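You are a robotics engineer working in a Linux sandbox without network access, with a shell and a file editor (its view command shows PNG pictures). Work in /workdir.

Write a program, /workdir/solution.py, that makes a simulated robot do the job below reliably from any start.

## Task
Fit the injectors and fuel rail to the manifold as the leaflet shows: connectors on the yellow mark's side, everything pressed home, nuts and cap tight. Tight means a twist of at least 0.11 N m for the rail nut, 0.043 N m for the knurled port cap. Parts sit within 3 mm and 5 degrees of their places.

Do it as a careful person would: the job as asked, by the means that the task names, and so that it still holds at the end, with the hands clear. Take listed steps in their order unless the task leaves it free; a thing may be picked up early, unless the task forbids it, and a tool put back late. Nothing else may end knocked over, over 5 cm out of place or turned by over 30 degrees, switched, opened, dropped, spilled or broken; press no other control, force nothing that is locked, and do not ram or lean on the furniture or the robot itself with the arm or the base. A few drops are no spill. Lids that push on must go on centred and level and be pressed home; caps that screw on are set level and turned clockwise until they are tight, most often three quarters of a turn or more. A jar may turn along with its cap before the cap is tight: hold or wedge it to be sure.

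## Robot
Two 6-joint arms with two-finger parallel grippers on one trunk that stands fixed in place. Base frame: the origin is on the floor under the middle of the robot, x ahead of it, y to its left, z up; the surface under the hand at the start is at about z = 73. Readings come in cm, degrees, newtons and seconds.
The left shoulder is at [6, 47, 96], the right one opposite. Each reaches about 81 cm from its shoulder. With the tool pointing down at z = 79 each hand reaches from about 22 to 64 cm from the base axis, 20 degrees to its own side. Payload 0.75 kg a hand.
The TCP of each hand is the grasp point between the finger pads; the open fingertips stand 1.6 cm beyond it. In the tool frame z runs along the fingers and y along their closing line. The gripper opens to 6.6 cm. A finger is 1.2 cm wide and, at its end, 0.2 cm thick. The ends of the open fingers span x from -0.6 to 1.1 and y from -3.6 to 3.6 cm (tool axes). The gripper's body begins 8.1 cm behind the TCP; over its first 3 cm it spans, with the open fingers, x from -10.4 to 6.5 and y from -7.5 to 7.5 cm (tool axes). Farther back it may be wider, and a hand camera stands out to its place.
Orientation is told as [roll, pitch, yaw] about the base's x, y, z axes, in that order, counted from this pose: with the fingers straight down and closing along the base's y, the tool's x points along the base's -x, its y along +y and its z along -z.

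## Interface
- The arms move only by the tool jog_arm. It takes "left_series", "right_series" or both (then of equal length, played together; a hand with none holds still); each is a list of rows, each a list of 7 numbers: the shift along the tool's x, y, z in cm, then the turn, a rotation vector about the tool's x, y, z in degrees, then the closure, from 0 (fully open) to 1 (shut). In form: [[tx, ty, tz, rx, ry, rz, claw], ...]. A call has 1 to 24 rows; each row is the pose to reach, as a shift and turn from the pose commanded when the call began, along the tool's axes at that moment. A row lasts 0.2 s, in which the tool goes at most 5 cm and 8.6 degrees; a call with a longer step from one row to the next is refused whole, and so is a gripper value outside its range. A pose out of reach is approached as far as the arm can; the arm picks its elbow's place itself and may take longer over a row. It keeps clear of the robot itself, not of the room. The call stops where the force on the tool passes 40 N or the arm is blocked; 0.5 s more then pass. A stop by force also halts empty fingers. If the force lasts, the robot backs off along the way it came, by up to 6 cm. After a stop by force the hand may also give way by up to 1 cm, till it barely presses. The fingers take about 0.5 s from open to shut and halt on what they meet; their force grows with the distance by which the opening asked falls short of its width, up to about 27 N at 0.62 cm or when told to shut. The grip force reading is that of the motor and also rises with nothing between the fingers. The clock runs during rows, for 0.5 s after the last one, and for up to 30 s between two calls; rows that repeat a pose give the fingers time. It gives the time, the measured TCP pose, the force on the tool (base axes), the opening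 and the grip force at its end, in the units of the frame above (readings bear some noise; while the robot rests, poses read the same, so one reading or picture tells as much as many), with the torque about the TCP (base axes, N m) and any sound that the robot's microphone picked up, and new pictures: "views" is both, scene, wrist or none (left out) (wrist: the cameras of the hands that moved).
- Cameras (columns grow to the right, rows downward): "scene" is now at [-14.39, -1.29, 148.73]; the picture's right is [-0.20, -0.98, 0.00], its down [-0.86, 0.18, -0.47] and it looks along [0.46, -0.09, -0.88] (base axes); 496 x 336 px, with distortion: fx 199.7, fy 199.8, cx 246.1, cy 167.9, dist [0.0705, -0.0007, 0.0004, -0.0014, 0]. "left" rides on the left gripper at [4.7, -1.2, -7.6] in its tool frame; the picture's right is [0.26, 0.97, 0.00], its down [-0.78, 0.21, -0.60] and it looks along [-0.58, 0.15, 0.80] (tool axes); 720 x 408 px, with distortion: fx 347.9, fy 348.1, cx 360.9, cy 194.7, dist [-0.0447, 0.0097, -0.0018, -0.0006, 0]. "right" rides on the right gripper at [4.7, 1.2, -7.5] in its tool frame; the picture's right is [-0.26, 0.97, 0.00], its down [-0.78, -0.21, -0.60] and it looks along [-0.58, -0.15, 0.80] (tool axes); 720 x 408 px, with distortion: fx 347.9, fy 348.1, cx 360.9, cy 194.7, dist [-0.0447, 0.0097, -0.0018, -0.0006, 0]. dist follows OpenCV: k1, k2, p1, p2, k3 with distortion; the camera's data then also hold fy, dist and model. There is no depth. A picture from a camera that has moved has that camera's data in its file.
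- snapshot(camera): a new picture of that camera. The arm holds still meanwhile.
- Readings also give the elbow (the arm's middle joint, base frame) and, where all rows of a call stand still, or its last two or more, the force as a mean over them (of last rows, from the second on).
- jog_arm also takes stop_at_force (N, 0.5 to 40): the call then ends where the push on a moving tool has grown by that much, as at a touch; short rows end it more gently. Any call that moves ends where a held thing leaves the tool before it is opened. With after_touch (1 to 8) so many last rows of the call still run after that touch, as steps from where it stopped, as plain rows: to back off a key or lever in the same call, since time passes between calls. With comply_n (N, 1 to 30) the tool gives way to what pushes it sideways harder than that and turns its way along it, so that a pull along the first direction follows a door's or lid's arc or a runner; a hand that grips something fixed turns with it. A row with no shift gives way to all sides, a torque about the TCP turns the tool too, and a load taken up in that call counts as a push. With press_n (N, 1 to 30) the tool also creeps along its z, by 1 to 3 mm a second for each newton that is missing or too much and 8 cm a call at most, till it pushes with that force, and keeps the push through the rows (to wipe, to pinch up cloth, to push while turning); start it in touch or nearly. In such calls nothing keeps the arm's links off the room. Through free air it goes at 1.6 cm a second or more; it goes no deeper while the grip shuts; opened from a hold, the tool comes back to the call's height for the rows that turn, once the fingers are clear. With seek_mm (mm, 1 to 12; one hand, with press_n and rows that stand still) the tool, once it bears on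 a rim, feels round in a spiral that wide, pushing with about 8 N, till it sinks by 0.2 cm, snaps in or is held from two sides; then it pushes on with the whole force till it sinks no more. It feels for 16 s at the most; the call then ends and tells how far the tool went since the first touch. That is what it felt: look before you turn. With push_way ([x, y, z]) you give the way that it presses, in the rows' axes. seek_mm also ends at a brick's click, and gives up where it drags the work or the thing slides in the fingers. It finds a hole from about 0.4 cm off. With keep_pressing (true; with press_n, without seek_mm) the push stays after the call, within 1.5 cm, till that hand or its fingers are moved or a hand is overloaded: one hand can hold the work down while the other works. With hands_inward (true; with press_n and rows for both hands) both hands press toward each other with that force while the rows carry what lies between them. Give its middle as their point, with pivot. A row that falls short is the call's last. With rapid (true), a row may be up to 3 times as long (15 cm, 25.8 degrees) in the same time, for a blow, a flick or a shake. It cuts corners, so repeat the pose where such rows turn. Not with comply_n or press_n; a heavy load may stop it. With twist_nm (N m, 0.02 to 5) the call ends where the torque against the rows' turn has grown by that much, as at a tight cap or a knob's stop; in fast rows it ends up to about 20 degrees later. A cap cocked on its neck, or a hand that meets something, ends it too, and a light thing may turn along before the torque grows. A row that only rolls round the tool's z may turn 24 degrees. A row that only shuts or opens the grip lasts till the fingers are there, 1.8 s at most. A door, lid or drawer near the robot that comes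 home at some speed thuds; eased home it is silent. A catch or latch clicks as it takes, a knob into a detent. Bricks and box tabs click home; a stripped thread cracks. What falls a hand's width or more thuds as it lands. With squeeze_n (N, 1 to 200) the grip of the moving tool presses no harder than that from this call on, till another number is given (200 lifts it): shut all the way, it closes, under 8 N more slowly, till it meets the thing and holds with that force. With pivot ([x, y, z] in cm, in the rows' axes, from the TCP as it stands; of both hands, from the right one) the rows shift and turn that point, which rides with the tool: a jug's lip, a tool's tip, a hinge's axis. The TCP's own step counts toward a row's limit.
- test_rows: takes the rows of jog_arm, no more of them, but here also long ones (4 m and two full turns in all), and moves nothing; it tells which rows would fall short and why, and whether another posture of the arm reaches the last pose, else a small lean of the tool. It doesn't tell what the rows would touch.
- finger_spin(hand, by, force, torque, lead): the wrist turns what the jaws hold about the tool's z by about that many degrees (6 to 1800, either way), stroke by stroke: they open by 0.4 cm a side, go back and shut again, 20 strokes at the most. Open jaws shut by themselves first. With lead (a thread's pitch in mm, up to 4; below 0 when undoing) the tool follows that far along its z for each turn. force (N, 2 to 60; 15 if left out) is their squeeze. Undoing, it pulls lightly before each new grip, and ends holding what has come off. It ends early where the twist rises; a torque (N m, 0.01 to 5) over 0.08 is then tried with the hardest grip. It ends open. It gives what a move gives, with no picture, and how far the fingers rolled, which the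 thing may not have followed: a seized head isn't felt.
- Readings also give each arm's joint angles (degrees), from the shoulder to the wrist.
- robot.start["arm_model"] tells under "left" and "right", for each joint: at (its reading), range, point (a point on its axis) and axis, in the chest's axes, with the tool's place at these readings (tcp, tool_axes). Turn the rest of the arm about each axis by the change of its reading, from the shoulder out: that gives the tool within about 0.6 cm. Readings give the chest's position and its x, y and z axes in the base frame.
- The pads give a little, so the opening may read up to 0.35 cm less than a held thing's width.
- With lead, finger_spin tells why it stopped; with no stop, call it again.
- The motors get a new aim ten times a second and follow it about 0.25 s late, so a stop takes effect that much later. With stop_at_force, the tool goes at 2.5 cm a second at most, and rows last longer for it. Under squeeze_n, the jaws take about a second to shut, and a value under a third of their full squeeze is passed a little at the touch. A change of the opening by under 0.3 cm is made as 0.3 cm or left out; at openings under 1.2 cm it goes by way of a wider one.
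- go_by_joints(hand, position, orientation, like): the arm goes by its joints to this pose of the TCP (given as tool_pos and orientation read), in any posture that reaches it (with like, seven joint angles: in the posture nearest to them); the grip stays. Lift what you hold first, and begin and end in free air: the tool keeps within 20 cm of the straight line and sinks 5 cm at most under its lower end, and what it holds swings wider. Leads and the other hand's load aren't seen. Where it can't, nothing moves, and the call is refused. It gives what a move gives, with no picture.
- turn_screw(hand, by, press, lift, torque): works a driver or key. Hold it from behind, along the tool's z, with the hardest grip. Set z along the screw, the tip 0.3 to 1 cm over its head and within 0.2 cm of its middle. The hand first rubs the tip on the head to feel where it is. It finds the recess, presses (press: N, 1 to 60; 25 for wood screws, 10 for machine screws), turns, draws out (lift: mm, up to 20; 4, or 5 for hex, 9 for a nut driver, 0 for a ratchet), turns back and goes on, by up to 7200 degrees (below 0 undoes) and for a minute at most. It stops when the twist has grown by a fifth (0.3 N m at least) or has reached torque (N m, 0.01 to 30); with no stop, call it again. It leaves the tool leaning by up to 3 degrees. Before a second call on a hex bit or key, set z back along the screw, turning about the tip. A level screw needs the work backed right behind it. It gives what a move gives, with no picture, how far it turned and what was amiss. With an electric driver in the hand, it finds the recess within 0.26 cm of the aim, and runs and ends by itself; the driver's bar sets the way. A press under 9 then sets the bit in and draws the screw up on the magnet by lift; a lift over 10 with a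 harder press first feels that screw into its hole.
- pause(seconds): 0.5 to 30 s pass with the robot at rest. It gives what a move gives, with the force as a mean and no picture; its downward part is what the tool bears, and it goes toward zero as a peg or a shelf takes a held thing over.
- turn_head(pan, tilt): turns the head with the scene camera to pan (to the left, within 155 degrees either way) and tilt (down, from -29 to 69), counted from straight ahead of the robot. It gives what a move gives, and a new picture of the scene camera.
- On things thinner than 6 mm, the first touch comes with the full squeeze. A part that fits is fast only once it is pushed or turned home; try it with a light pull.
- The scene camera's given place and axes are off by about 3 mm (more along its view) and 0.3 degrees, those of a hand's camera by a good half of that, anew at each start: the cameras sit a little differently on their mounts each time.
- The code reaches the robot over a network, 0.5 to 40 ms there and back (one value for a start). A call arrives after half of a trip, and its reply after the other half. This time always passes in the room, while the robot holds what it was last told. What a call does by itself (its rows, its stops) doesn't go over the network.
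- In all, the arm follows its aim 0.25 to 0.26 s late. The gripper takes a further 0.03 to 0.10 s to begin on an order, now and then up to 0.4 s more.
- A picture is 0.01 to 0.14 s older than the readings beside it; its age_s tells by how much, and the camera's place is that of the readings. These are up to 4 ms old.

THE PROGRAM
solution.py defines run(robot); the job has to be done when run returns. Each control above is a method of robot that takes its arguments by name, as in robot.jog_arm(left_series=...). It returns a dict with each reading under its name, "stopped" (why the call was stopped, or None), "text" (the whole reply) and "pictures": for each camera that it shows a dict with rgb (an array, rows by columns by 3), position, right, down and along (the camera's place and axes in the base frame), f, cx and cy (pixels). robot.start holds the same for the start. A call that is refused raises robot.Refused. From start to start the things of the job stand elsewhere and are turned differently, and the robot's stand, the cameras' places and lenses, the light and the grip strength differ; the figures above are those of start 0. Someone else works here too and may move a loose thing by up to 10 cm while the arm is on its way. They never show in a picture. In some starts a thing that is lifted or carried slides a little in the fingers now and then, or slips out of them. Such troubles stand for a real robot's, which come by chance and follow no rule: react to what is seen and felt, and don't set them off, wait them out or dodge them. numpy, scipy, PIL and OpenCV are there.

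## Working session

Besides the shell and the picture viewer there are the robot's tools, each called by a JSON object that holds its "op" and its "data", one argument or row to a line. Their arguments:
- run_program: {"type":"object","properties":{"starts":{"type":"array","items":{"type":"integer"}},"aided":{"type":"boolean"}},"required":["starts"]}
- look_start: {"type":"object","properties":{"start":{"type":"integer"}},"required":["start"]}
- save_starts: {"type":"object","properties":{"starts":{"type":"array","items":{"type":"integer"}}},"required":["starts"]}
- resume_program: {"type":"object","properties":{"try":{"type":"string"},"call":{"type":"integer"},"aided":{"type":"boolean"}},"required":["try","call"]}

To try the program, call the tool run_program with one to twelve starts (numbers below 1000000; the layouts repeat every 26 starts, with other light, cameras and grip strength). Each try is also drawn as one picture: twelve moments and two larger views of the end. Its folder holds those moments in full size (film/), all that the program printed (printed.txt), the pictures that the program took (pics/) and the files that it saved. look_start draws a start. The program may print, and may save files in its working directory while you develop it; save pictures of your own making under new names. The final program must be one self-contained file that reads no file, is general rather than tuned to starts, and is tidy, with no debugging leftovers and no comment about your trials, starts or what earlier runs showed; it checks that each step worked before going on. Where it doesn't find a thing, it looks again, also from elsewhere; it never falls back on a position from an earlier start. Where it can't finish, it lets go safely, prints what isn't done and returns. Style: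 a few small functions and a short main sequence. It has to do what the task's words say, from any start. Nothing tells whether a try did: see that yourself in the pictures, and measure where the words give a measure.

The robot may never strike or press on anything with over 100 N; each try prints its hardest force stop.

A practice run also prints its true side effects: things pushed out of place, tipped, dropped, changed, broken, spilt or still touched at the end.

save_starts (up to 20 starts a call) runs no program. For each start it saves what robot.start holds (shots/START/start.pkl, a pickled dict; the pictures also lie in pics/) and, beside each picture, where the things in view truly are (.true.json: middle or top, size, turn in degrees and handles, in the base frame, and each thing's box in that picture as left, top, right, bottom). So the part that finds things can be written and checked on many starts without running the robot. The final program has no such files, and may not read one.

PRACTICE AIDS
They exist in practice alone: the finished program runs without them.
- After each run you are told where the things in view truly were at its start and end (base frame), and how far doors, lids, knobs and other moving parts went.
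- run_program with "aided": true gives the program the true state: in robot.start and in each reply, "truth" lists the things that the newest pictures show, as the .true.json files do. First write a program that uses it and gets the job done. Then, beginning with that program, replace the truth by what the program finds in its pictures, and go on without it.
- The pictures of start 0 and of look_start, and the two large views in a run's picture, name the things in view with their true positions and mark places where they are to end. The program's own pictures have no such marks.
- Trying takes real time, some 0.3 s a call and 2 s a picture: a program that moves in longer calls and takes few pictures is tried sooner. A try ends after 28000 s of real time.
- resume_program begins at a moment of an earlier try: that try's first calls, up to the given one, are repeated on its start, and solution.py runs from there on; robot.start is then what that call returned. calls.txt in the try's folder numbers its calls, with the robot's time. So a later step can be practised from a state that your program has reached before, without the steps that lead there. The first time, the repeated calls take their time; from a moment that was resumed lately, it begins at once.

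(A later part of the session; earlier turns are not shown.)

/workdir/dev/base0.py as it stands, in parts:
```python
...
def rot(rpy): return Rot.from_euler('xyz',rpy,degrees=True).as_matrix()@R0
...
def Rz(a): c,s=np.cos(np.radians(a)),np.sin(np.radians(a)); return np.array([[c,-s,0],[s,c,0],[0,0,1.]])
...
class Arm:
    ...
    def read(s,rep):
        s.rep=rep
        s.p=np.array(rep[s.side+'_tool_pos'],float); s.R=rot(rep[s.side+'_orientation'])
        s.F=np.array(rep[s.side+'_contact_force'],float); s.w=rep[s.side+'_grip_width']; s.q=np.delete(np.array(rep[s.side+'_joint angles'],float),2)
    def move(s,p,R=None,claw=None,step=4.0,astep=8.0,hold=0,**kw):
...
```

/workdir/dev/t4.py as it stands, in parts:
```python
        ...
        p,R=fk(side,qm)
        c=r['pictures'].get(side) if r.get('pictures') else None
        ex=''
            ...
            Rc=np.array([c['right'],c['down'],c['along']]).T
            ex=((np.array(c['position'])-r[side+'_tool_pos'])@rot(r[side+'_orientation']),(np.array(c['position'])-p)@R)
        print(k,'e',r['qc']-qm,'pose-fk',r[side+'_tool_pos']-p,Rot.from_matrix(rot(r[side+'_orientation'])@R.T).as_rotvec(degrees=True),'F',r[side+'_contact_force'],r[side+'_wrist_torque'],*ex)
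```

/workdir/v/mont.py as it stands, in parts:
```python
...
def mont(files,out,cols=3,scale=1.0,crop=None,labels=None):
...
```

View /workdir/v/a.png

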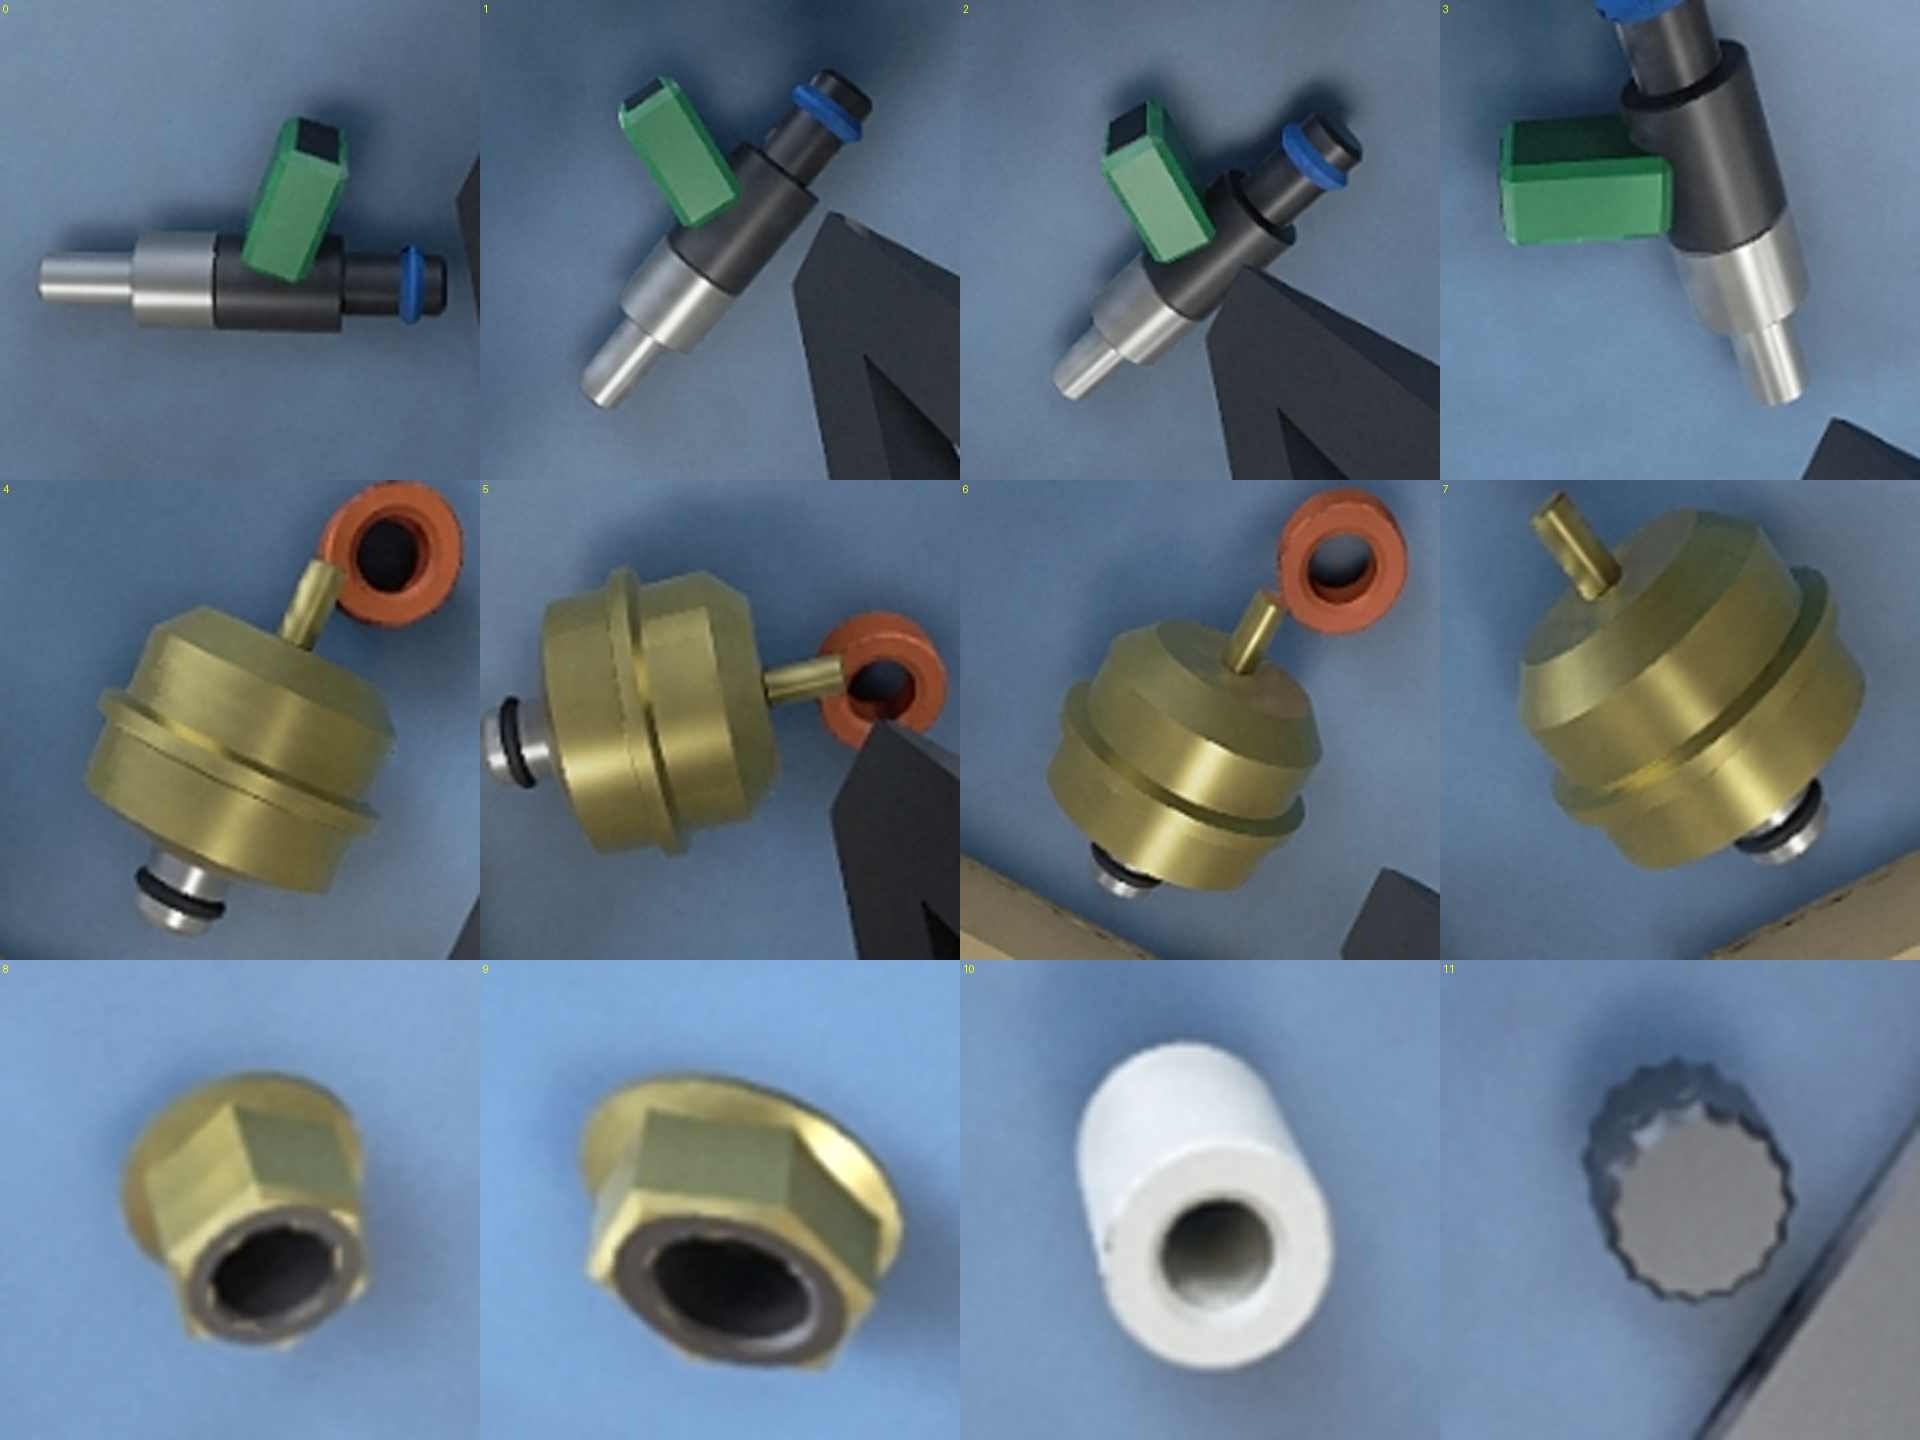

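```bash
cd /workdir; cat > dev/vis0.py <<'E'
def unit(v):
    v=np.asarray(v,float); return v/np.linalg.norm(v,axis=-1,keepdims=True)
def pose(p=(0,0,0),R=None):
    T=np.eye(4);T[:3,3]=p
    if R is not None: T[:3,:3]=R
    return T
def inv(T): return pose(-T[:3,:3].T@T[:3,3],T[:3,:3].T)
def carry(T,P): return np.asarray(P,float)@T[:3,:3].T+T[:3,3]
def turn(v): return Rot.from_rotvec(v,degrees=True).as_matrix()
def across(a):
    u=unit(np.cross(a,[1,0,0] if abs(a[0])<.8 else [0,1,0])); return u,np.cross(a,u)
class View:
    def __init__(s,pic,side=None,width=6.6):
        s.rgb=pic['rgb'];s.side=side;s.width=width
        s.K=np.array([[pic['f'],0,pic['cx']],[0,pic['fy'],pic['cy']],[0,0,1]]);s.dist=np.array(pic['dist'],float)
        u,_,v=np.linalg.svd(np.array([pic['right'],pic['down'],pic['along']],float).T)
        s.T=pose(pic['position'],u@v)
        s.soft=cv2.GaussianBlur(s.rgb.astype(np.float32),(0,0),0.8)
        s.free=np.ones(s.rgb.shape[:2],np.uint8)
    def project(s,P):
        Q=carry(inv(s.T),P);z=np.maximum(Q[...,2],0.5)
        x,y=np.clip(Q[...,0]/z,-2,2),np.clip(Q[...,1]/z,-2,2);r=x*x+y*y;k1,k2,p1,p2,_=s.dist
        g=1+k1*r+k2*r*r
        return np.stack([(x*g+2*p1*x*y+p2*(r+2*x*x))*s.K[0,0]+s.K[0,2],(y*g+p1*(r+2*y*y)+2*p2*x*y)*s.K[1,1]+s.K[1,2]],-1)
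    def rays(s,uv):
        n=cv2.undistortPoints(np.array(uv,float).reshape(-1,1,2),s.K,s.dist)[:,0]
        return np.c_[n,np.ones(len(n))]@s.T[:3,:3].T
    def at_height(s,uv,z):
        r=s.rays(uv);return s.T[:3,3]+r*((z-s.T[2,3])/r[:,2])[:,None]
    def sees(s,uv,margin=3):
        h,w=s.free.shape
        ok=(uv[:,0]>margin)&(uv[:,0]<w-1-margin)&(uv[:,1]>margin)&(uv[:,1]<h-1-margin)
        ok[ok]=s.free[uv[ok,1].astype(int),uv[ok,0].astype(int)]>0
        return ok
class Shape:
    def __init__(s,step=0.3):
        s.step=step;s.cyls=[];s.boxes=[];s.limbs=[];s.P=[];s.D=[];s.G=[];s.tags=[];s.counts={}
    def _n(s,L,m):
        return s.counts.setdefault((len(s.P),len(s.limbs)),max(m,int(round(L/s.step))))
    def _add(s,P,D,gate=None):
        s.P.append(P);s.D.append(D);s.G.append(np.tile(np.zeros(7) if gate is None else np.r_[gate[0],gate[1],gate[2]],(len(P),1)))
    def line(s,a,b):
        a,b=np.array(a,float),np.array(b,float);n=s._n(np.linalg.norm(b-a),2)
        s._add(a+np.outer((np.arange(n)+.5)/n,b-a),np.tile(unit(b-a),(n,1)))
    def circle(s,c,axis,r,gate=None):
        u,v=across(axis);n=s._n(6.3*r,12);t=np.arange(n)[:,None]*2*np.pi/n
        s._add(np.array(c,float)+r*(u*np.cos(t)+v*np.sin(t)),v*np.cos(t)-u*np.sin(t),gate)
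    def cyl(s,a,b,r,ends=(1,1),limbs=True):
        a,b=np.array(a,float),np.array(b,float);L=np.linalg.norm(b-a);ax=(b-a)/L
        s.cyls.append((a,ax,L,r))
        for c,e in zip((a,b),ends):
            if e: s.circle(c,ax,r)
        if limbs:
            n=s._n(L,2);s.limbs.append((a+np.outer((np.arange(n)+.5)/n,b-a),ax,r))
    def box(s,lo,hi,T=None,edges=True):
        lo,hi=np.array(lo,float),np.array(hi,float);T=np.eye(4) if T is None else T
        s.boxes.append((inv(T@pose((lo+hi)/2)),(hi-lo)/2))
        if edges:
            for k in range(3):
                for i in range(4):
                    a=lo.copy();a[(k+1)%3]=(lo,hi)[i&1][(k+1)%3];a[(k+2)%3]=(lo,hi)[i>>1][(k+2)%3]
                    b=a.copy();b[k]=hi[k];s.line(carry(T,a),carry(T,b))
    def blocks(s,P,eye,slack=0.03):
        D=eye-P;hit=np.zeros(len(P),bool)
        with np.errstate(divide='ignore',invalid='ignore'):
            for T,half in s.boxes:
                p,d=carry(T,P),D@T[:3,:3].T
                a,b=(-half+slack-p)/d,(half-slack-p)/d
                hit|=np.maximum(np.minimum(a,b).max(1),0)<np.minimum(np.maximum(a,b).min(1),1)
            for a,ax,L,r in s.cyls:
                p=P-a;pz,dz=p@ax,D@ax;p,d=p-np.outer(pz,ax),D-np.outer(dz,ax)
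                A,B=(d*d).sum(1),(p*d).sum(1);root=np.sqrt(B*B-A*((p*p).sum(1)-(r-slack)**2))
                u,v=(slack-pz)/dz,(L-slack-pz)/dz
                hit|=np.maximum(np.maximum((-B-root)/A,np.minimum(u,v)),0)<np.minimum(np.minimum((root-B)/A,np.maximum(u,v)),1)
        return hit
    def edges(s,eye,check=True):
        P,D,G=list(s.P),list(s.D),list(s.G)
        for C,ax,r in s.limbs:
            e=eye-C[0];e=e-ax*(e@ax);d=np.linalg.norm(e);k=min(r/d,1)
            for sg in(1,-1):
                P.append(C+r*(k*e/d+sg*np.sqrt(1-k*k)*np.cross(ax,e/d)));D.append(np.tile(ax,(len(C),1)));G.append(np.zeros((len(C),7)))
        P,D,G=np.concatenate(P),np.concatenate(D),np.concatenate(G)
        if not check: return P,D,None
        S=P.copy();ok=np.ones(len(P),bool);g=G[:,6]>0
        ray=eye-P[g];t=((G[g,:3]-P[g])*G[g,3:6]).sum(1)/(ray*G[g,3:6]).sum(1)
        S[g]=P[g]+ray*t[:,None];ok[g]=(np.linalg.norm(S[g]-G[g,:3],axis=1)<G[g,6])&(t>=0)
        return P,D,ok&~s.blocks(S,eye)
def search(view,uv,nrm,reach):
    """edge strength along each normal"""
    k=np.arange(-reach-1,reach+1.01,0.5,dtype=np.float32)
    tan=nrm[:,::-1]*[1,-1];prof=0
    for o in(-1.2,0,1.2):
        xy=((uv+o*tan)[:,None]+nrm[:,None]*k[:,None]).astype(np.float32)
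        prof=prof+cv2.remap(view.soft,xy[...,0],xy[...,1],cv2.INTER_LINEAR,borderMode=cv2.BORDER_REPLICATE)/3
    g=np.linalg.norm(prof[:,2:]-prof[:,:-2],axis=2)/1.73
    k=k[1:-1];mid=g[:,1:-1]
    peak=(mid>=g[:,:-2])&(mid>g[:,2:])
    sub=0.25*(g[:,:-2]-g[:,2:])/np.minimum(g[:,:-2]-2*mid+g[:,2:],-1e-6)
    return k[1:-1]+np.where(peak,sub,0),np.where(peak,mid,0)
def samples(view,shape,T):
    P,D,ok=shape.edges(carry(inv(T),view.T[:3,3]))
    idx=np.flatnonzero(ok);W=carry(T,P[idx]);uv=view.project(W)
    t=view.project(W+0.01*D[idx]@T[:3,:3].T)-uv
    ok=view.sees(uv)&(np.linalg.norm(t,axis=1)>0.02)
    return idx[ok],W[ok],uv[ok],unit(t[ok])[:,::-1]*[1,-1]
def draw(view,items,scale=2,crop=None):
    im=cv2.resize(view.rgb,None,fx=scale,fy=scale,interpolation=cv2.INTER_CUBIC)
    for shape,T in items:
        _,_,uv,n=samples(view,shape,T)
        for p,q in zip(uv,n):
            t=q[::-1]*[1,-1]*0.5
            cv2.line(im,tuple((((p-t)+.5)*scale*16-8).astype(int)),tuple((((p+t)+.5)*scale*16-8).astype(int)),(0,255,0),1,cv2.LINE_AA,4)
    if crop: im=im[int(crop[1]*scale):int(crop[3]*scale),int(crop[0]*scale):int(crop[2]*scale)]
    return im
Z=np.array([0,0,1.])
MP=dict(pitch=8.1,zp=3.67,rb=1.45,rc=0.97,dc=0.6,rh=0.5,zf=2.7,fx0=-2.2,fx1=2.2,fy=14.5,px0=-3.5,px1=11.6,py=16.5,pz=0.5,sx=4.1,sy=8.1,rp=1.1,zpost=9.5,rs=0.3,zs=13.6,
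 rr=1.45,zr=2.2,lx=8.5,lz=2.6,lr=2.2,ly=13.5,bx0=-2.56,bx1=10.67,by=15.6,bz=0.9,br=0.55,my=2.3,mx=-1.3)
def manifold(m,counts=None):
    s=Shape(0.4)
    if counts is not None: s.counts=counts
    globals().update({'_'+k:v for k,v in m.items()})
    s.box((_px0,-_py,0),(_px1,_py,_pz));s.box((_fx0,-_fy,_pz),(_fx1,_fy,_zf))
    for k in(1.5,.5,-.5,-1.5):
        y=k*_pitch;s.cyl((0,y,_zf),(0,y,_zp),_rb)
        s.circle((0,y,_zp),Z,_rc);s.circle((0,y,_zp-_dc),Z,_rh,((0,y,_zp),Z,_rc))
        s.cyl((_fx1,y,_zr),(_lx,y,_zr),_rr,ends=(0,0))
    s.cyl((_lx,-_ly,_lz),(_lx,_ly,_lz),_lr)
    for y in(_sy,-_sy):
        s.cyl((_sx,y,_pz),(_sx,y,_zpost),_rp,ends=(0,1));s.cyl((_sx,y,_zpost),(_sx,y,_zs),_rs)
    for x in(_bx0,_bx1):
        for y in(_by,-_by): s.cyl((x,y,_pz),(x,y,_bz),_br,ends=(0,1),limbs=False)
    s.line((_mx,-_my,_zf),(_mx,_my,_zf));s.line((_mx,_my,_zf),(_fx0,_my,_zf));s.line((_mx,-_my,_zf),(_fx0,-_my,_zf))
    return s
OPEN=np.array([[0,258],[236,134],[268,165],[222,408],[0,408]]),np.array([[470,76],[720,82],[720,408],[645,408],[470,118]])
def mkview(r,side=None):
    side=side or r['side'];v=View(r['pictures'][side],side,r[side+'_grip_width'])
    for poly in OPEN:
        poly=poly.copy()
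        if side=='left': poly[:,0]=722-poly[:,0]
        cv2.fillPoly(v.free,[poly],0)
    v.free=cv2.erode(v.free,np.ones((7,7),np.uint8))
    v.tool=pose(r[side+'_tool_pos'],rot(r[side+'_orientation']));v.q=np.delete(np.array(r[side+'_joint angles'],float),2);v.read=v.T.copy()
    return v
E
cat > dev/t5.py <<'E'
exec(open('dev/base0.py').read());exec(open('dev/vis0.py').read())
import sys;sys.path.insert(0,'v');from mont import mont
log=pickle.load(open('runs/005_start17/log.pkl','rb'))
TM=pose((36.61,0,73));sh=manifold(MP)
E={1:[1.93,3.83,-3.58,0.12,-1.,0.42],14:[2.05,3.54,-4.39,0.16,-1.41,-0.19],5:[1.47,3.79,-4.42,0.35,-1.05,0.32],8:[0.71,5.41,-4.31,0.96,-0.78,0.17]}
ims=[]
for i,e in E.items():
    v=mkview(log[i]);p=v.tool[:3,3]
    v.T=pose(p+e[3:],turn(e[:3]))@pose(-p)@v.T
    ims.append(draw(v,[(sh,TM)],2)[:560,200:1200])
mont(ims,'v/a.png',2,1)
E
python3 dev/t5.py
```

```text
(no output)
```

View /workdir/v/a.png

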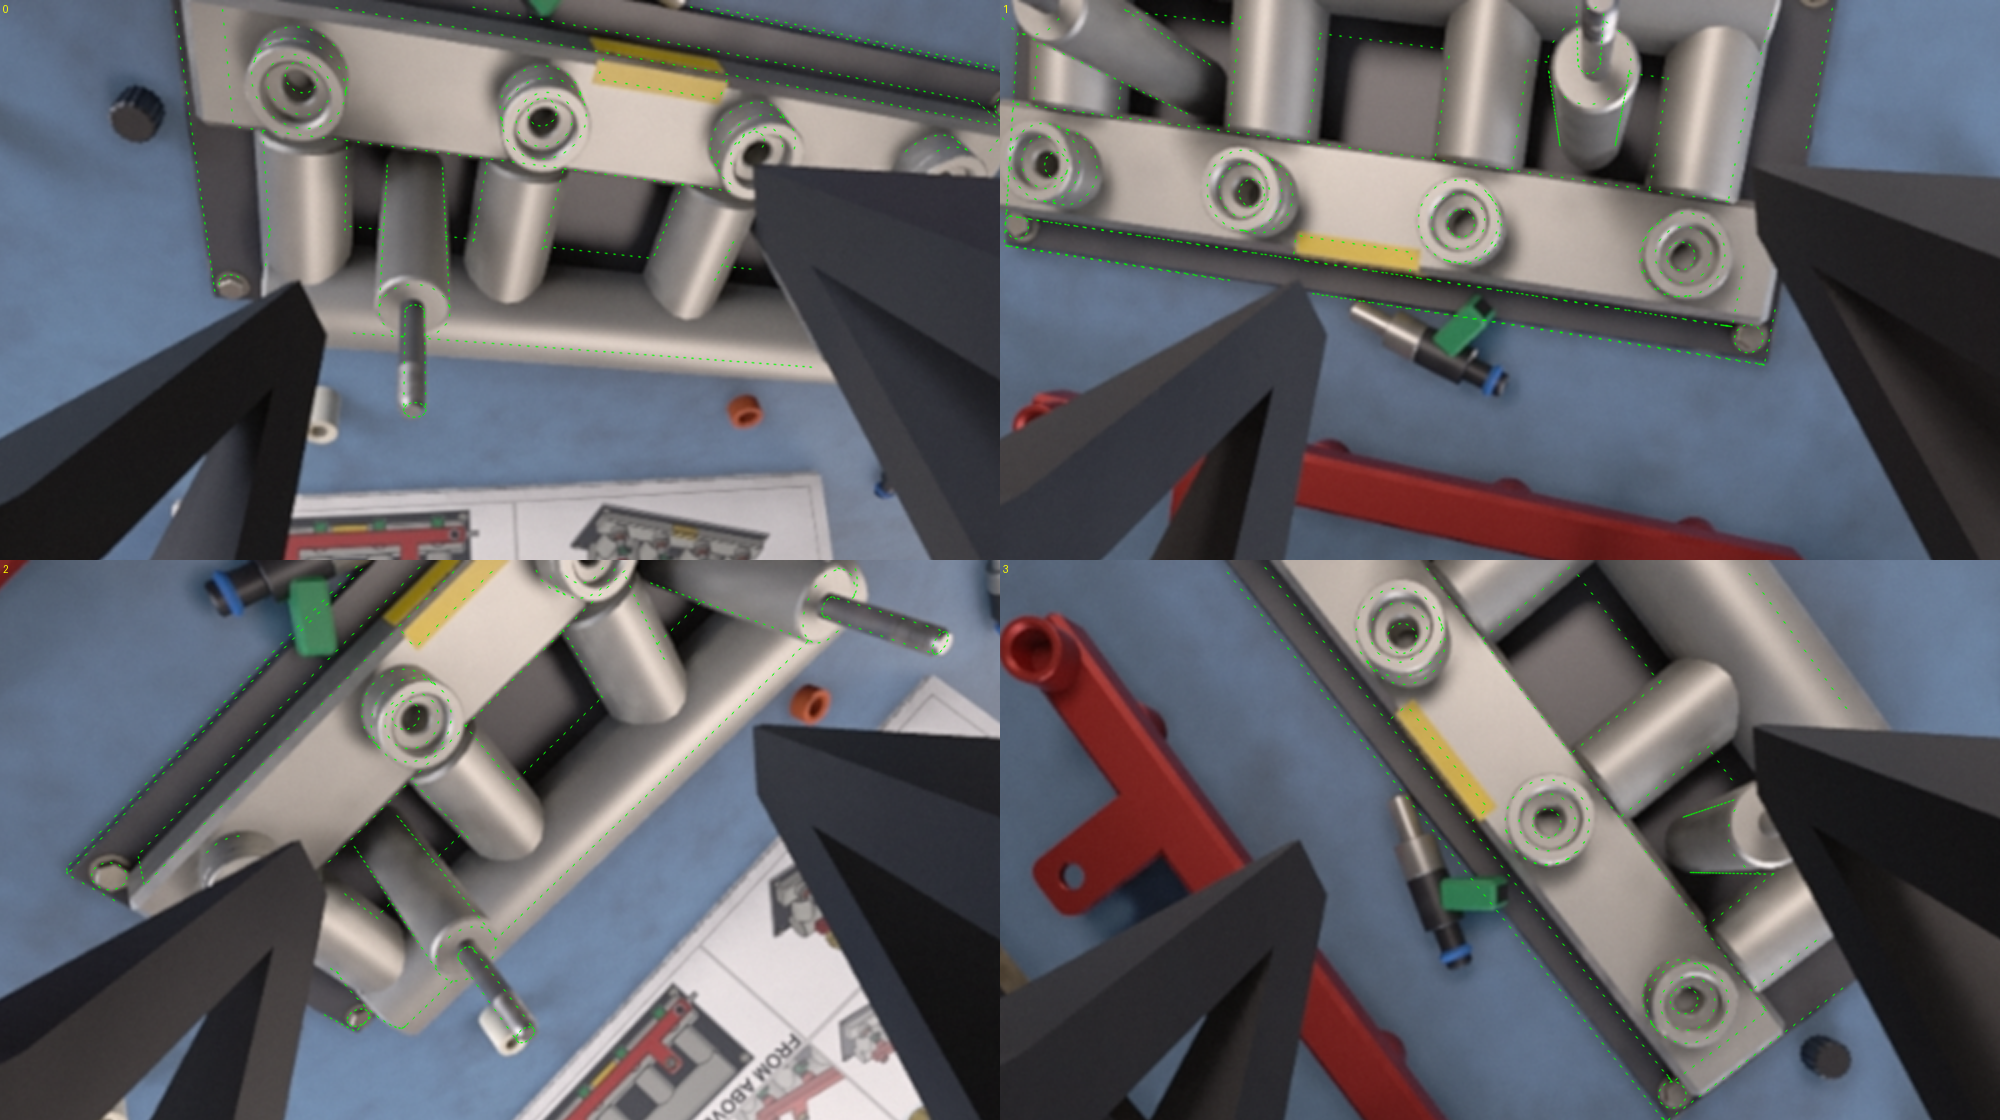

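```bash
cd /workdir; cat >> dev/vis0.py <<'E'
def twist(x,pivot): return pose(pivot+x[3:],turn(x[:3]))@pose(-pivot)
def flow(view,W,pivot):
    """pixel motion of world points per unit of twist (degrees, cm) about pivot"""
    uv=view.project(W);e=np.eye(3)
    moves=[np.cross(a,W-pivot)*np.radians(1) for a in e]+list(e)
    return np.stack([(view.project(W+0.01*m)-uv)*100 for m in moves],-1)
def oriented(view,blur):
    g=view.soft
    gx,gy=cv2.Sobel(g,-1,1,0)/8,cv2.Sobel(g,-1,0,1)/8
    out=[]
    for a in np.arange(8)*np.pi/8:
        al=np.linalg.norm(gx*np.cos(a)+gy*np.sin(a),axis=2);ac=np.linalg.norm(gy*np.cos(a)-gx*np.sin(a),axis=2)
        m=np.maximum(al-1.5*ac,0);m=m/(m+4)*view.free
        m=cv2.GaussianBlur(m.astype(np.float32),(0,0),blur);out.append(m-cv2.GaussianBlur(m,(0,0),4*blur))
    return np.array(out)
def coarse(view,shape,T,pivot,span=8,step=0.7):
    free=view.free;view.free=np.ones_like(free)
    _,W,uv,n=samples(view,shape,T);view.free=free
    k=np.random.default_rng(0).permutation(len(W))[:500];W,uv,n=W[k],uv[k],n[k]
    M=oriented(view,2.5);J=flow(view,W,pivot)[...,:3].astype(np.float32)
    g=np.arange(-span,span+.01,step);X=np.stack(np.meshgrid(g,g,g),-1).reshape(-1,3).astype(np.float32)
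    X=X[np.linalg.norm(X,axis=1)<span*1.2]
    b=np.round(np.arctan2(n[:,1],n[:,0])/(np.pi/8)).astype(int)%8
    h,w=free.shape
    u=np.clip(uv[:,0]+X@J[:,0].T+.5,0,w-1).astype(int);v=np.clip(uv[:,1]+X@J[:,1].T+.5,0,h-1).astype(int)
    M[:,[0,-1]]=0;M[:,:,[0,-1]]=0
    sc=M[b,v,u].mean(1)
    return twist(np.r_[X[sc.argmax()],0,0,0],pivot)@T,sc.max()
def soft_match(k,g,d,sigma):
    w=g/(g+6)*(g>2.0)*np.exp(-0.5*((k-d[:,None])/sigma)**2);tot=w.sum(1)
    return (w*k).sum(1)/(tot+1e-9),tot/(tot+0.15)
def fit(views,shape,T,pivot,sigma,reaches=(10,5,3)):
    x=np.zeros(6);T0=T;prior=np.diag(1/np.array(sigma,float)**2)
    for reach in reaches:
        T=twist(x,pivot)@T0;K,G,J=[],[],[]
        for v in views:
            _,W,uv,n=samples(v,shape,T)
            if len(W)==0: continue
            k,g=search(v,uv,n,reach);K.append(k);G.append(g);J.append(np.einsum('ni,nij->nj',n,flow(v,W,pivot+x[3:])))
        if not K: return T0,0,0,prior
        K,G,J=map(np.concatenate,(K,G,J));dx=np.zeros(6)
        for s in np.geomspace(reach/2,max(reach/5,0.7),6):
            t,w=soft_match(K,G,J@dx,s);H=J.T*(w/(4*s*s))
            dx=np.linalg.solve(H@J+prior,H@t-prior@x)
        x+=dx
    t,w=soft_match(K,G,J@dx,0.7)
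    return twist(x,pivot)@T0,w.mean(),len(w),H@J
def lathe(s,prof,T=None):
    for z0,z1,r in prof: s.cyl((0,0,z0),(0,0,z1),r)
    return s
def ring(r,h,ri,step=0.15):
    s=Shape(step);s.cyl((0,0,0),(0,0,h),r);s.circle((0,0,h),Z,ri);return s
E
cat > dev/t6.py <<'E'
exec(open('dev/base0.py').read());exec(open('dev/vis0.py').read())
import sys,time;sys.path.insert(0,'v');from mont import mont
TM=pose((36.61,0,73));sh=manifold(MP)
out=[]
for run in ['005_start17','006_start17','006_start43']:
    log=pickle.load(open(f'runs/{run}/log.pkl','rb'))
    for i,r in enumerate(log):
        if not r.get('pictures'): continue
        v=mkview(r);p=v.tool[:3,3]
        if len(samples(v,sh,TM)[0])<300: continue
        t0=time.time()
        T,sc=coarse(v,sh,TM,p,9)
        T,q,n,_=fit([v],sh,T,p,[2,2,2,.7,.7,.7],(10,6,4,3))
        D=TM@inv(T);v.T=D@v.T
        print(run,i,v.side,round(float(sc),3),round(q,2),n,Rot.from_matrix(D[:3,:3]).as_rotvec(degrees=True),carry(D,p)-p,v.q,round(time.time()-t0,1))
        if q>0.3 and n>250: v.run=run;v.i=i;v.soft=None;out.append(v.__dict__)
pickle.dump(out,open('dev/views.pkl','wb'))
E
python3 dev/t6.py > v/t6.txt; awk 'NR%3==0' v/t6.txt | cut -c1-150; wc -l v/t6.txt
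```

```text
005_start17 2 right 0.075 0.48 748 [ 0.3   4.42 -4.4 ] [ 0.12 -0.89  0.55] [ 72.9  31.8  74.3 -25.9  67.9  81.3] 0.2
005_start17 5 right 0.09 0.48 661 [ 1.79  4.07 -4.13] [ 0.37 -1.2   0.54] [ 64.1  14.3 103.9 -17.1  34.   91.2] 0.2
005_start17 8 right 0.156 0.56 702 [ 1.42  3.39 -3.89] [ 0.08 -0.78  0.52] [ 58.9  15.7 103.3 -10.9  28.9 175. ] 0.2
005_start17 11 right 0.134 0.5 731 [ 2.72  4.6  -3.04] [ 0.13 -0.46  0.24] [ 53.5  21.7  78.7  -6.1  70.8 -65.1] 0.2
005_start17 14 right 0.125 0.54 893 [ 0.61  4.53 -4.59] [ 0.42 -0.85 -0.47] [  65.2   15.7  100.7  -34.6   45.7 -121.7] 0.2
005_start17 20 right 0.072 0.57 609 [ 1.16  4.31 -1.65] [-0.03 -1.29  1.22] [ 73.9  13.6  80.4   3.2 103.6  65.9] 0.2
005_start17 25 right 0.081 0.55 559 [-0.26  3.59 -3.05] [ 0.02 -0.35 -0.29] [72.6 12.6 90.3  3.  95.  64.5] 0.2
005_start17 28 left 0.071 0.37 775 [-7.14  2.62 -0.24] [-0.47 -0.72  0.71] [ 72.7  32.3  73.9 -25.9  68.3  81.1] 0.2
005_start17 31 left 0.063 0.43 703 [-6.56  1.27 -1.09] [-0.87 -0.51  0.76] [ 64.2  14.6 103.8 -17.6  34.4  91.5] 0.2
005_start17 34 left 0.124 0.54 759 [-4.78  2.35  1.2 ] [-0.15 -0.94  1.1 ] [ 59.4  16.2 102.8 -12.4  29.8 173.1] 0.2
005_start17 37 left 0.109 0.46 646 [-6.98  0.43  1.02] [-0.05 -0.49 -0.82] [ 54.4  22.8  77.6  -7.5  71.9 -64.7] 0.2
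005_start17 40 left 0.098 0.54 882 [-4.31  3.23 -0.29] [-0.8  -1.16  0.78] [  65.7   16.4  100.   -35.4   46.9 -122.7] 0.2
005_start17 45 left 0.085 0.5 358 [-5.35 -3.05  0.09] [-0.68 -0.92 -0.48] [ 50.7  13.9  87.6 -14.3  80.7  31.3] 0.2
006_start17 40 right 0.108 0.52 883 [ 1.84  3.41 -1.9 ] [-0.25 -0.89  0.87] [63.5 42.9 46.2 -0.2 90.5 62.9] 0.3
006_start17 43 right 0.08 0.44 831 [-1.49  1.03 -5.52] [-0.66 -0.25 -0.35] [ 78.8  33.5  76.1 -26.6  67.2  88.2] 0.2
006_start17 46 right 0.072 0.47 745 [ 0.74  4.14 -4.52] [ 0.57 -1.21  0.35] [ 71.7  15.5 104.2 -22.9  34.9 102.4] 0.2
006_start17 49 right 0.133 0.5 988 [ 2.31  2.93 -5.03] [ 0.78 -1.51  0.36] [  63.4   14.8  109.2  -45.6   18.3 -152.5] 0.2
006_start17 52 right 0.069 0.42 841 [ 1.32  4.83 -3.68] [ 0.88 -0.95  0.06] [ 59.4   9.  115.5  -8.4  36.7  20.3] 0.3
006_start17 55 right 0.111 0.4 872 [ 1.57  4.54 -3.99] [-0.11 -0.29 -0.15] [  47.9   23.    83.8   -0.9   52.9 -156.2] 0.2
006_start17 58 right 0.113 0.48 829 [ 1.15  6.97 -3.43] [ 0.83 -0.56  0.24] [56.8 28.3 78.3  0.1 72.9 56.5] 0.2
006_start17 61 right 0.089 0.49 740 [ 1.75  4.41 -1.77] [ 0.5  -0.67  0.59] [ 46.8  46.2  42.5  14.9 104.3  49.4] 0.3
006_start17 72 right 0.052 0.43 622 [-0.78 -1.74 -7.41] [-0.51 -0.58 -1.19] [ 86.9  22.1 107.2 -41.9  56.2 122. ] 0.2
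006_start17 75 right 0.069 0.49 527 [-0.91  4.99 -5.19] [ 0.83 -0.51  0.34] [ 72.1   4.8 119.8 -16.8  32.3 123. ] 0.2
006_start17 127 left 0.09 0.48 849 [-4.27  2.45  1.86] [ 0.61 -1.17  0.73] [58.  29.  75.9 -0.5 76.3 58.1] 0.3
006_start17 130 left 0.065 0.44 923 [-4.6   1.64 -0.65] [-1.41 -1.07  0.94] [ 67.    9.3 121.7 -28.5  24.2  45.2] 0.2
006_start17 133 left 0.108 0.48 1053 [-5.24  2.13  0.77] [-0.25 -0.76  0.7 ] [ 65.7  22.5  85.6 -15.2  44.8 148.4] 0.2
006_start17 136 left 0.115 0.49 702 [-5.59 -1.8   1.49] [-0.57 -0.36  0.92] [ 54.2  41.1  51.7  -2.1  77.4 159.1] 0.3
006_start17 139 left 0.102 0.48 972 [-6.43 -1.54  1.31] [-0.45 -0.49 -0.21] [ 47.6   9.6 114.2  -1.9  37.4 -56.3] 0.2
006_start17 142 left 0.064 0.41 776 [-6.5   5.72 -1.29] [-0.59 -0.53 -0.18] [ 62.1  11.  113.1 -48.7  35.4 -82.5] 0.2
006_start17 145 left 0.096 0.43 938 [-2.03 -2.71  3.38] [-0.01 -0.44  0.31] [ 30.9  16.4 105.   23.   54.4 -82.2] 0.3
006_start17 156 left 0.057 0.46 925 [-4.41  2.17  2.66] [-0.22 -1.67  1.19] [76.6 22.1 87.8 -0.4 70.5 76.3] 0.2
006_start17 159 left 0.068 0.42 863 [-4.15  1.78  1.94] [-0.6  -1.56  0.95] [ 73.6  16.1 103.3 -16.3  39.4 133.8] 0.2
006_start17 167 left 0.05 0.42 615 [-5.38 -3.52  0.11] [-0.    0.69 -0.  ] [ 32.1   1.9 145.4   3.7  27.9 -21.1] 0.3
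006_start43 41 right 0.121 0.49 849 [ 1.95  2.51 -3.31] [-0.14 -0.57  0.18] [58.  28.9 75.5 -0.3 76.5 58.5] 0.2
006_start43 44 right 0.07 0.43 840 [-0.59 -1.64 -7.32] [-0.54 -0.4  -0.22] [ 67.    9.4 121.3 -28.3  24.4  45.6] 0.2
006_start43 47 right 0.133 0.51 889 [ 2.25  3.61 -3.67] [ 0.15 -1.31  0.32] [ 65.6  21.9  86.1 -14.7  44.2 148.1] 0.2
006_start43 50 right 0.118 0.48 625 [ 0.89  4.97 -2.04] [-0.08 -0.5  -0.19] [ 54.2  40.8  51.8  -1.8  77.3 158.9] 0.2
006_start43 53 right 0.14 0.52 1034 [ 0.91  4.53 -4.59] [0.4  0.26 0.28] [ 47.6   8.9 114.3  -1.3  37.2 -56.2] 0.2
006_start43 56 right 0.075 0.5 759 [-0.67  1.38 -5.07] [-0.21 -0.28  0.06] [ 62.1  10.6 113.  -48.3  35.5 -82.5] 0.2
006_start43 59 right 0.099 0.47 994 [ 2.68  3.14 -3.9 ] [0.21 0.24 0.69] [ 30.8  16.2 105.1  23.6  54.4 -82.2] 0.2
006_start43 70 right 0.053 0.52 595 [ 0.78  4.94 -3.98] [ 0.25 -0.75  0.82] [ 74.8  11.7 103.2   0.   65.4  74.8] 0.3
006_start43 73 right 0.066 0.57 467 [ 1.    5.36 -4.7 ] [ 0.79 -1.13  0.64] [ 71.2   5.4 117.8 -15.8  33.5 130.6] 0.3
006_start43 76 right 0.065 0.54 647 [ 1.53  5.47 -3.84] [ 0.42 -0.88  1.01] [ 65.5  17.7 102.3  -1.7  53.8  74.6] 0.3
006_start43 128 left 0.081 0.47 852 [-4.78  0.46 -0.49] [-0.43 -0.88  0.43] [ 64.   17.5 100.5 -11.2  51.4  40.5] 0.3
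006_start43 131 left 0.108 0.53 890 [-1.9  -1.31  3.62] [ 0.67 -0.31  0.15] [ 40.6  10.2 119.4  35.9  32.  -67.5] 0.2
006_start43 134 left 0.12 0.57 1101 [-5.79  1.14  0.67] [-0.51 -0.45  1.1 ] [ 60.5  23.   82.7 -11.4  46.  171. ] 0.2
006_start43 137 left 0.094 0.46 788 [-5.95  3.45  0.22] [ 0.21 -0.38  0.99] [ 62.8  23.   88.7  -7.9  51.  112.2] 0.3
006_start43 140 left 0.075 0.44 727 [-7.31 -0.43  1.33] [-0.09  0.03 -0.31] [  44.7   17.3   96.1   -0.2   46.7 -120.5] 0.3
006_start43 143 left 0.093 0.49 908 [-6.26 -1.25  1.65] [-0.25 -0.26  0.13] [ 44.5  12.4 106.   -0.3  41.7 -90.7] 0.3
006_start43 146 left 0.082 0.43 707 [-5.61  2.44  0.74] [-0.21 -0.92  0.47] [ 70.9  39.6  64.8 -20.1  80.1 104.7] 0.3
006_start43 157 left 0.046 0.4 883 [-1.25  7.57 -4.89] [ 0.27  0.1  -0.48] [ 77.1   7.5 137.7 -97.7  18.3 120.2] 0.2
006_start43 160 left 0.06 0.62 384 [-6.91  4.24  0.02] [-0.02  0.11  1.28] [ 67.6  16.6  99.7 -11.6  40.9 173.8] 0.3
006_start43 171 left 0.041 0.46 357 [-5.22 -3.23  2.27] [-0.49 -0.15  0.51] [ 37.2  16.1 118.1   1.7  41.4 -14. ] 0.2
159 v/t6.txt
```

```bash
cd /workdir; cat > dev/ba.py <<'E'
import sys,time;sys.path.insert(0,'v');from mont import mont
def loadviews(f='dev/views.pkl'):
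    out=[]
    for d in pickle.load(open(f,'rb')):
        v=View.__new__(View);v.__dict__.update(d);v.soft=cv2.GaussianBlur(v.rgb.astype(np.float32),(0,0),0.8);out.append(v)
    return out
def saveviews(vs,f='dev/views.pkl'):
    pickle.dump([{**v.__dict__,'soft':None} for v in vs],open(f,'wb'))
def bundle(views,build,params,free,reaches,cam_sigma=None,psig=None,verbose=True):
    """build(params,counts,view)->list of (shape,T); refines params and cameras (if cam_sigma)"""
    params=dict(params);p0=dict(params);psig=psig or {}
    for reach in reaches:
        base=build(params,None)
        cn=[b[0].counts for b in base]
        pert=[build({**params,k:params[k]+0.01},cn) for k in free]
        blocks=[]
        for v in views:
            K,G,A,B=[],[],[],[]
            for j,(sh,T) in enumerate(base):
                idx,W,uv,n=samples(v,sh,T)
                if j and len(W):
                    ok=~base[0][0].blocks(carry(inv(base[0][1]),W),carry(inv(base[0][1]),v.T[:3,3]));idx,W,uv,n=idx[ok],W[ok],uv[ok],n[ok]
                if len(W)<5: continue
                k,g=search(v,uv,n,reach);K.append(k);G.append(g)
                A.append(np.einsum('ni,nij->nj',n,flow(v,W,v.tool[:3,3])))
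                b=np.zeros((len(W),len(free)))
                for c,pp in enumerate(pert):
                    s2,T2=pp[j];P2=s2.edges(carry(inv(T2),v.T[:3,3]),False)[0][idx]
                    b[:,c]=((v.project(carry(T2,P2))-uv)*n).sum(1)*100
                B.append(b)
            if K: blocks.append([v]+[np.concatenate(x) for x in(K,G,A,B)]+[np.zeros(6)])
        dp=np.zeros(len(free));pri=np.diag([1/psig.get(k,1.0)**2 for k in free]);off=np.array([params[k]-p0[k] for k in free])
        for s in np.geomspace(reach/2,max(reach/5,0.6),6):
            H=pri.copy();rhs=-pri@off;keep=[];qs=[]
            for b in blocks:
                v,K,G,A,B,dx=b
                t,w=soft_match(K,G,A@dx+B@dp,s);qs.append(w.mean());w=w/(4*s*s)
                Haa=np.linalg.inv(A.T*w@A+np.diag(1/np.array(cam_sigma or [1e-4]*6)**2));Hab=A.T*w@B;ra=A.T*w@t
                H+=B.T*w@B-Hab.T@Haa@Hab;rhs+=B.T*w@t-Hab.T@Haa@ra;keep.append((Haa,Hab,ra))
            dp=np.linalg.solve(H,rhs)
            for b,(Haa,Hab,ra) in zip(blocks,keep): b[5]=Haa@(ra-Hab@dp)
        for b,q in zip(blocks,qs):
            b[0].T=inv(twist(b[5],b[0].tool[:3,3]))@b[0].T;b[0].qual=q
        for k,d in zip(free,dp): params[k]+=d
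        if verbose: print(reach,round(np.mean(qs),3),{k:round(float(params[k]),2) for k in free} if reach==reaches[-1] else '',flush=True)
    return params
E
cat > dev/t7.py <<'E'
exec(open('dev/base0.py').read());exec(open('dev/vis0.py').read());exec(open('dev/ba.py').read())
vs=loadviews()
known=[('seal',53.6,12.5),('seal',32.4,23.7),('seal',37,44.5),('sp',55,-11.7),('sp',40.2,-24.7)]
P=dict(MP,X=36.6,Y=0.,yaw=0.,sr=.95,sh=1.1,si=.5,pr=.85,ph=2.5,pi=.4)
P.update(fy=15.3,px0=-3.3,zr=2.5,lx=8.8,lr=2.4,ly=14)
def build(p,cn):
    m=manifold({k:p[k] for k in MP},cn and cn[0])
    out=[(m,pose((p['X'],p['Y'],73),Rz(p['yaw'])))]
    for j,(n,x,y) in enumerate(known):
        s=Shape(0.15)
        if cn: s.counts=cn[j+1]
        r,h,ri=(p['sr'],p['sh'],p['si']) if n=='seal' else (p['pr'],p['ph'],p['pi'])
        s.cyl((0,0,0),(0,0,h),r);s.circle((0,0,h),Z,ri);out.append((s,pose((x,y,73))))
    return out
vs=[v for v in vs if v.i<62 or 126<=v.i<148][::2]
print(len(vs))
P=bundle(vs,build,P,[k for k in P if k not in('sh','ph')],[8,8,6,6,4,4,3,3],[2,2,2,1,1,1])
pickle.dump(P,open('dev/P.pkl','wb'));saveviews(vs,'dev/views2.pkl')
print([round(v.qual,2) for v in vs])
mont([draw(v,build(P,None),2)[:560,200:1200] for v in vs[1::12][:6]],'v/a.png',2,1)
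E
time python3 dev/t7.py
```

```text
64
8 0.731 
8 0.778 
6 0.752 
6 0.761 
4 0.714 
4 0.717 
3 0.661 {'pitch': 8.03, 'zp': 4.31, 'rb': 1.47, 'rc': 1.03, 'dc': 0.66, 'rh': 0.51, 'zf': 2.41, 'fx0': -2.02, 'fx1': 2.19, 'fy': 15.59, 'px0': -3.41, 'px1': 11.39, 'py': 16.39, 'pz': 0.7, 'sx': 4.22, 'sy': 8.03, 'rp': 1.21, 'zpost': 8.94, 'rs': 0.37, 'zs': 13.32, 'rr': 1.7, 'zr': 2.32, 'lx': 9.22, 'lz': 2.64, 'lr': 2.2, 'ly': 13.45, 'bx0': -2.44, 'bx1': 10.75, 'by': 15.56, 'bz': 0.96, 'br': 0.5, 'my': 2.43, 'mx': -1.06, 'X': 36.55, 'Y': 0.01, 'yaw': 0.01, 'sr': 0.9, 'si': 0.47, 'pr': 0.9, 'pi': 0.4}
3 0.661 {'pitch': 8.02, 'zp': 4.31, 'rb': 1.47, 'rc': 1.04, 'dc': 0.66, 'rh': 0.51, 'zf': 2.43, 'fx0': -2.02, 'fx1': 2.18, 'fy': 15.59, 'px0': -3.41, 'px1': 11.38, 'py': 16.38, 'pz': 0.7, 'sx': 4.22, 'sy': 8.03, 'rp': 1.21, 'zpost': 8.94, 'rs': 0.37, 'zs': 13.3, 'rr': 1.7, 'zr': 2.32, 'lx': 9.22, 'lz': 2.64, 'lr': 2.2, 'ly': 13.45, 'bx0': -2.43, 'bx1': 10.77, 'by': 15.56, 'bz': 0.95, 'br': 0.49, 'my': 2.43, 'mx': -1.07, 'X': 36.55, 'Y': 0.01, 'yaw': 0.0, 'sr': 0.9, 'si': 0.47, 'pr': 0.9, 'pi': 0.4}
[np.float64(0.68), np.float64(0.65), np.float64(0.64), np.float64(0.67), np.float64(0.71), np.float64(0.67), np.float64(0.63), np.float64(0.69), np.float64(0.71), np.float64(0.64), np.float64(0.68), np.float64(0.64), np.float64(0.62), np.float64(0.68), np.float64(0.65), np.float64(0.69), np.float64(0.6), np.float64(0.65), np.float64(0.66), np.float64(0.66), np.float64(0.69), np.float64(0.68), np.float64(0.61), np.float64(0.64), np.float64(0.71), np.float64(0.66), np.float64(0.63), np.float64(0.62), np.float64(0.67), np.float64(0.67), np.float64(0.64), np.float64(0.7), np.float64(0.62), np.float64(0.55), np.float64(0.64), np.float64(0.69), np.float64(0.62), np.float64(0.61), np.float64(0.63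), np.float64(0.67), np.float64(0.66), np.float64(0.66), np.float64(0.71), np.float64(0.7), np.float64(0.36), np.float64(0.65), np.float64(0.75), np.float64(0.68), np.float64(0.66), np.float64(0.66), np.float64(0.7), np.float64(0.69), np.float64(0.67), np.float64(0.74), np.float64(0.67), np.float64(0.63), np.float64(0.69), np.float64(0.73), np.float64(0.69), np.float64(0.65), np.float64(0.68), np.float64(0.72), np.float64(0.69), np.float64(0.7)]
real	0m28.284s
user	0m29.695s
sys	0m0.476s
```

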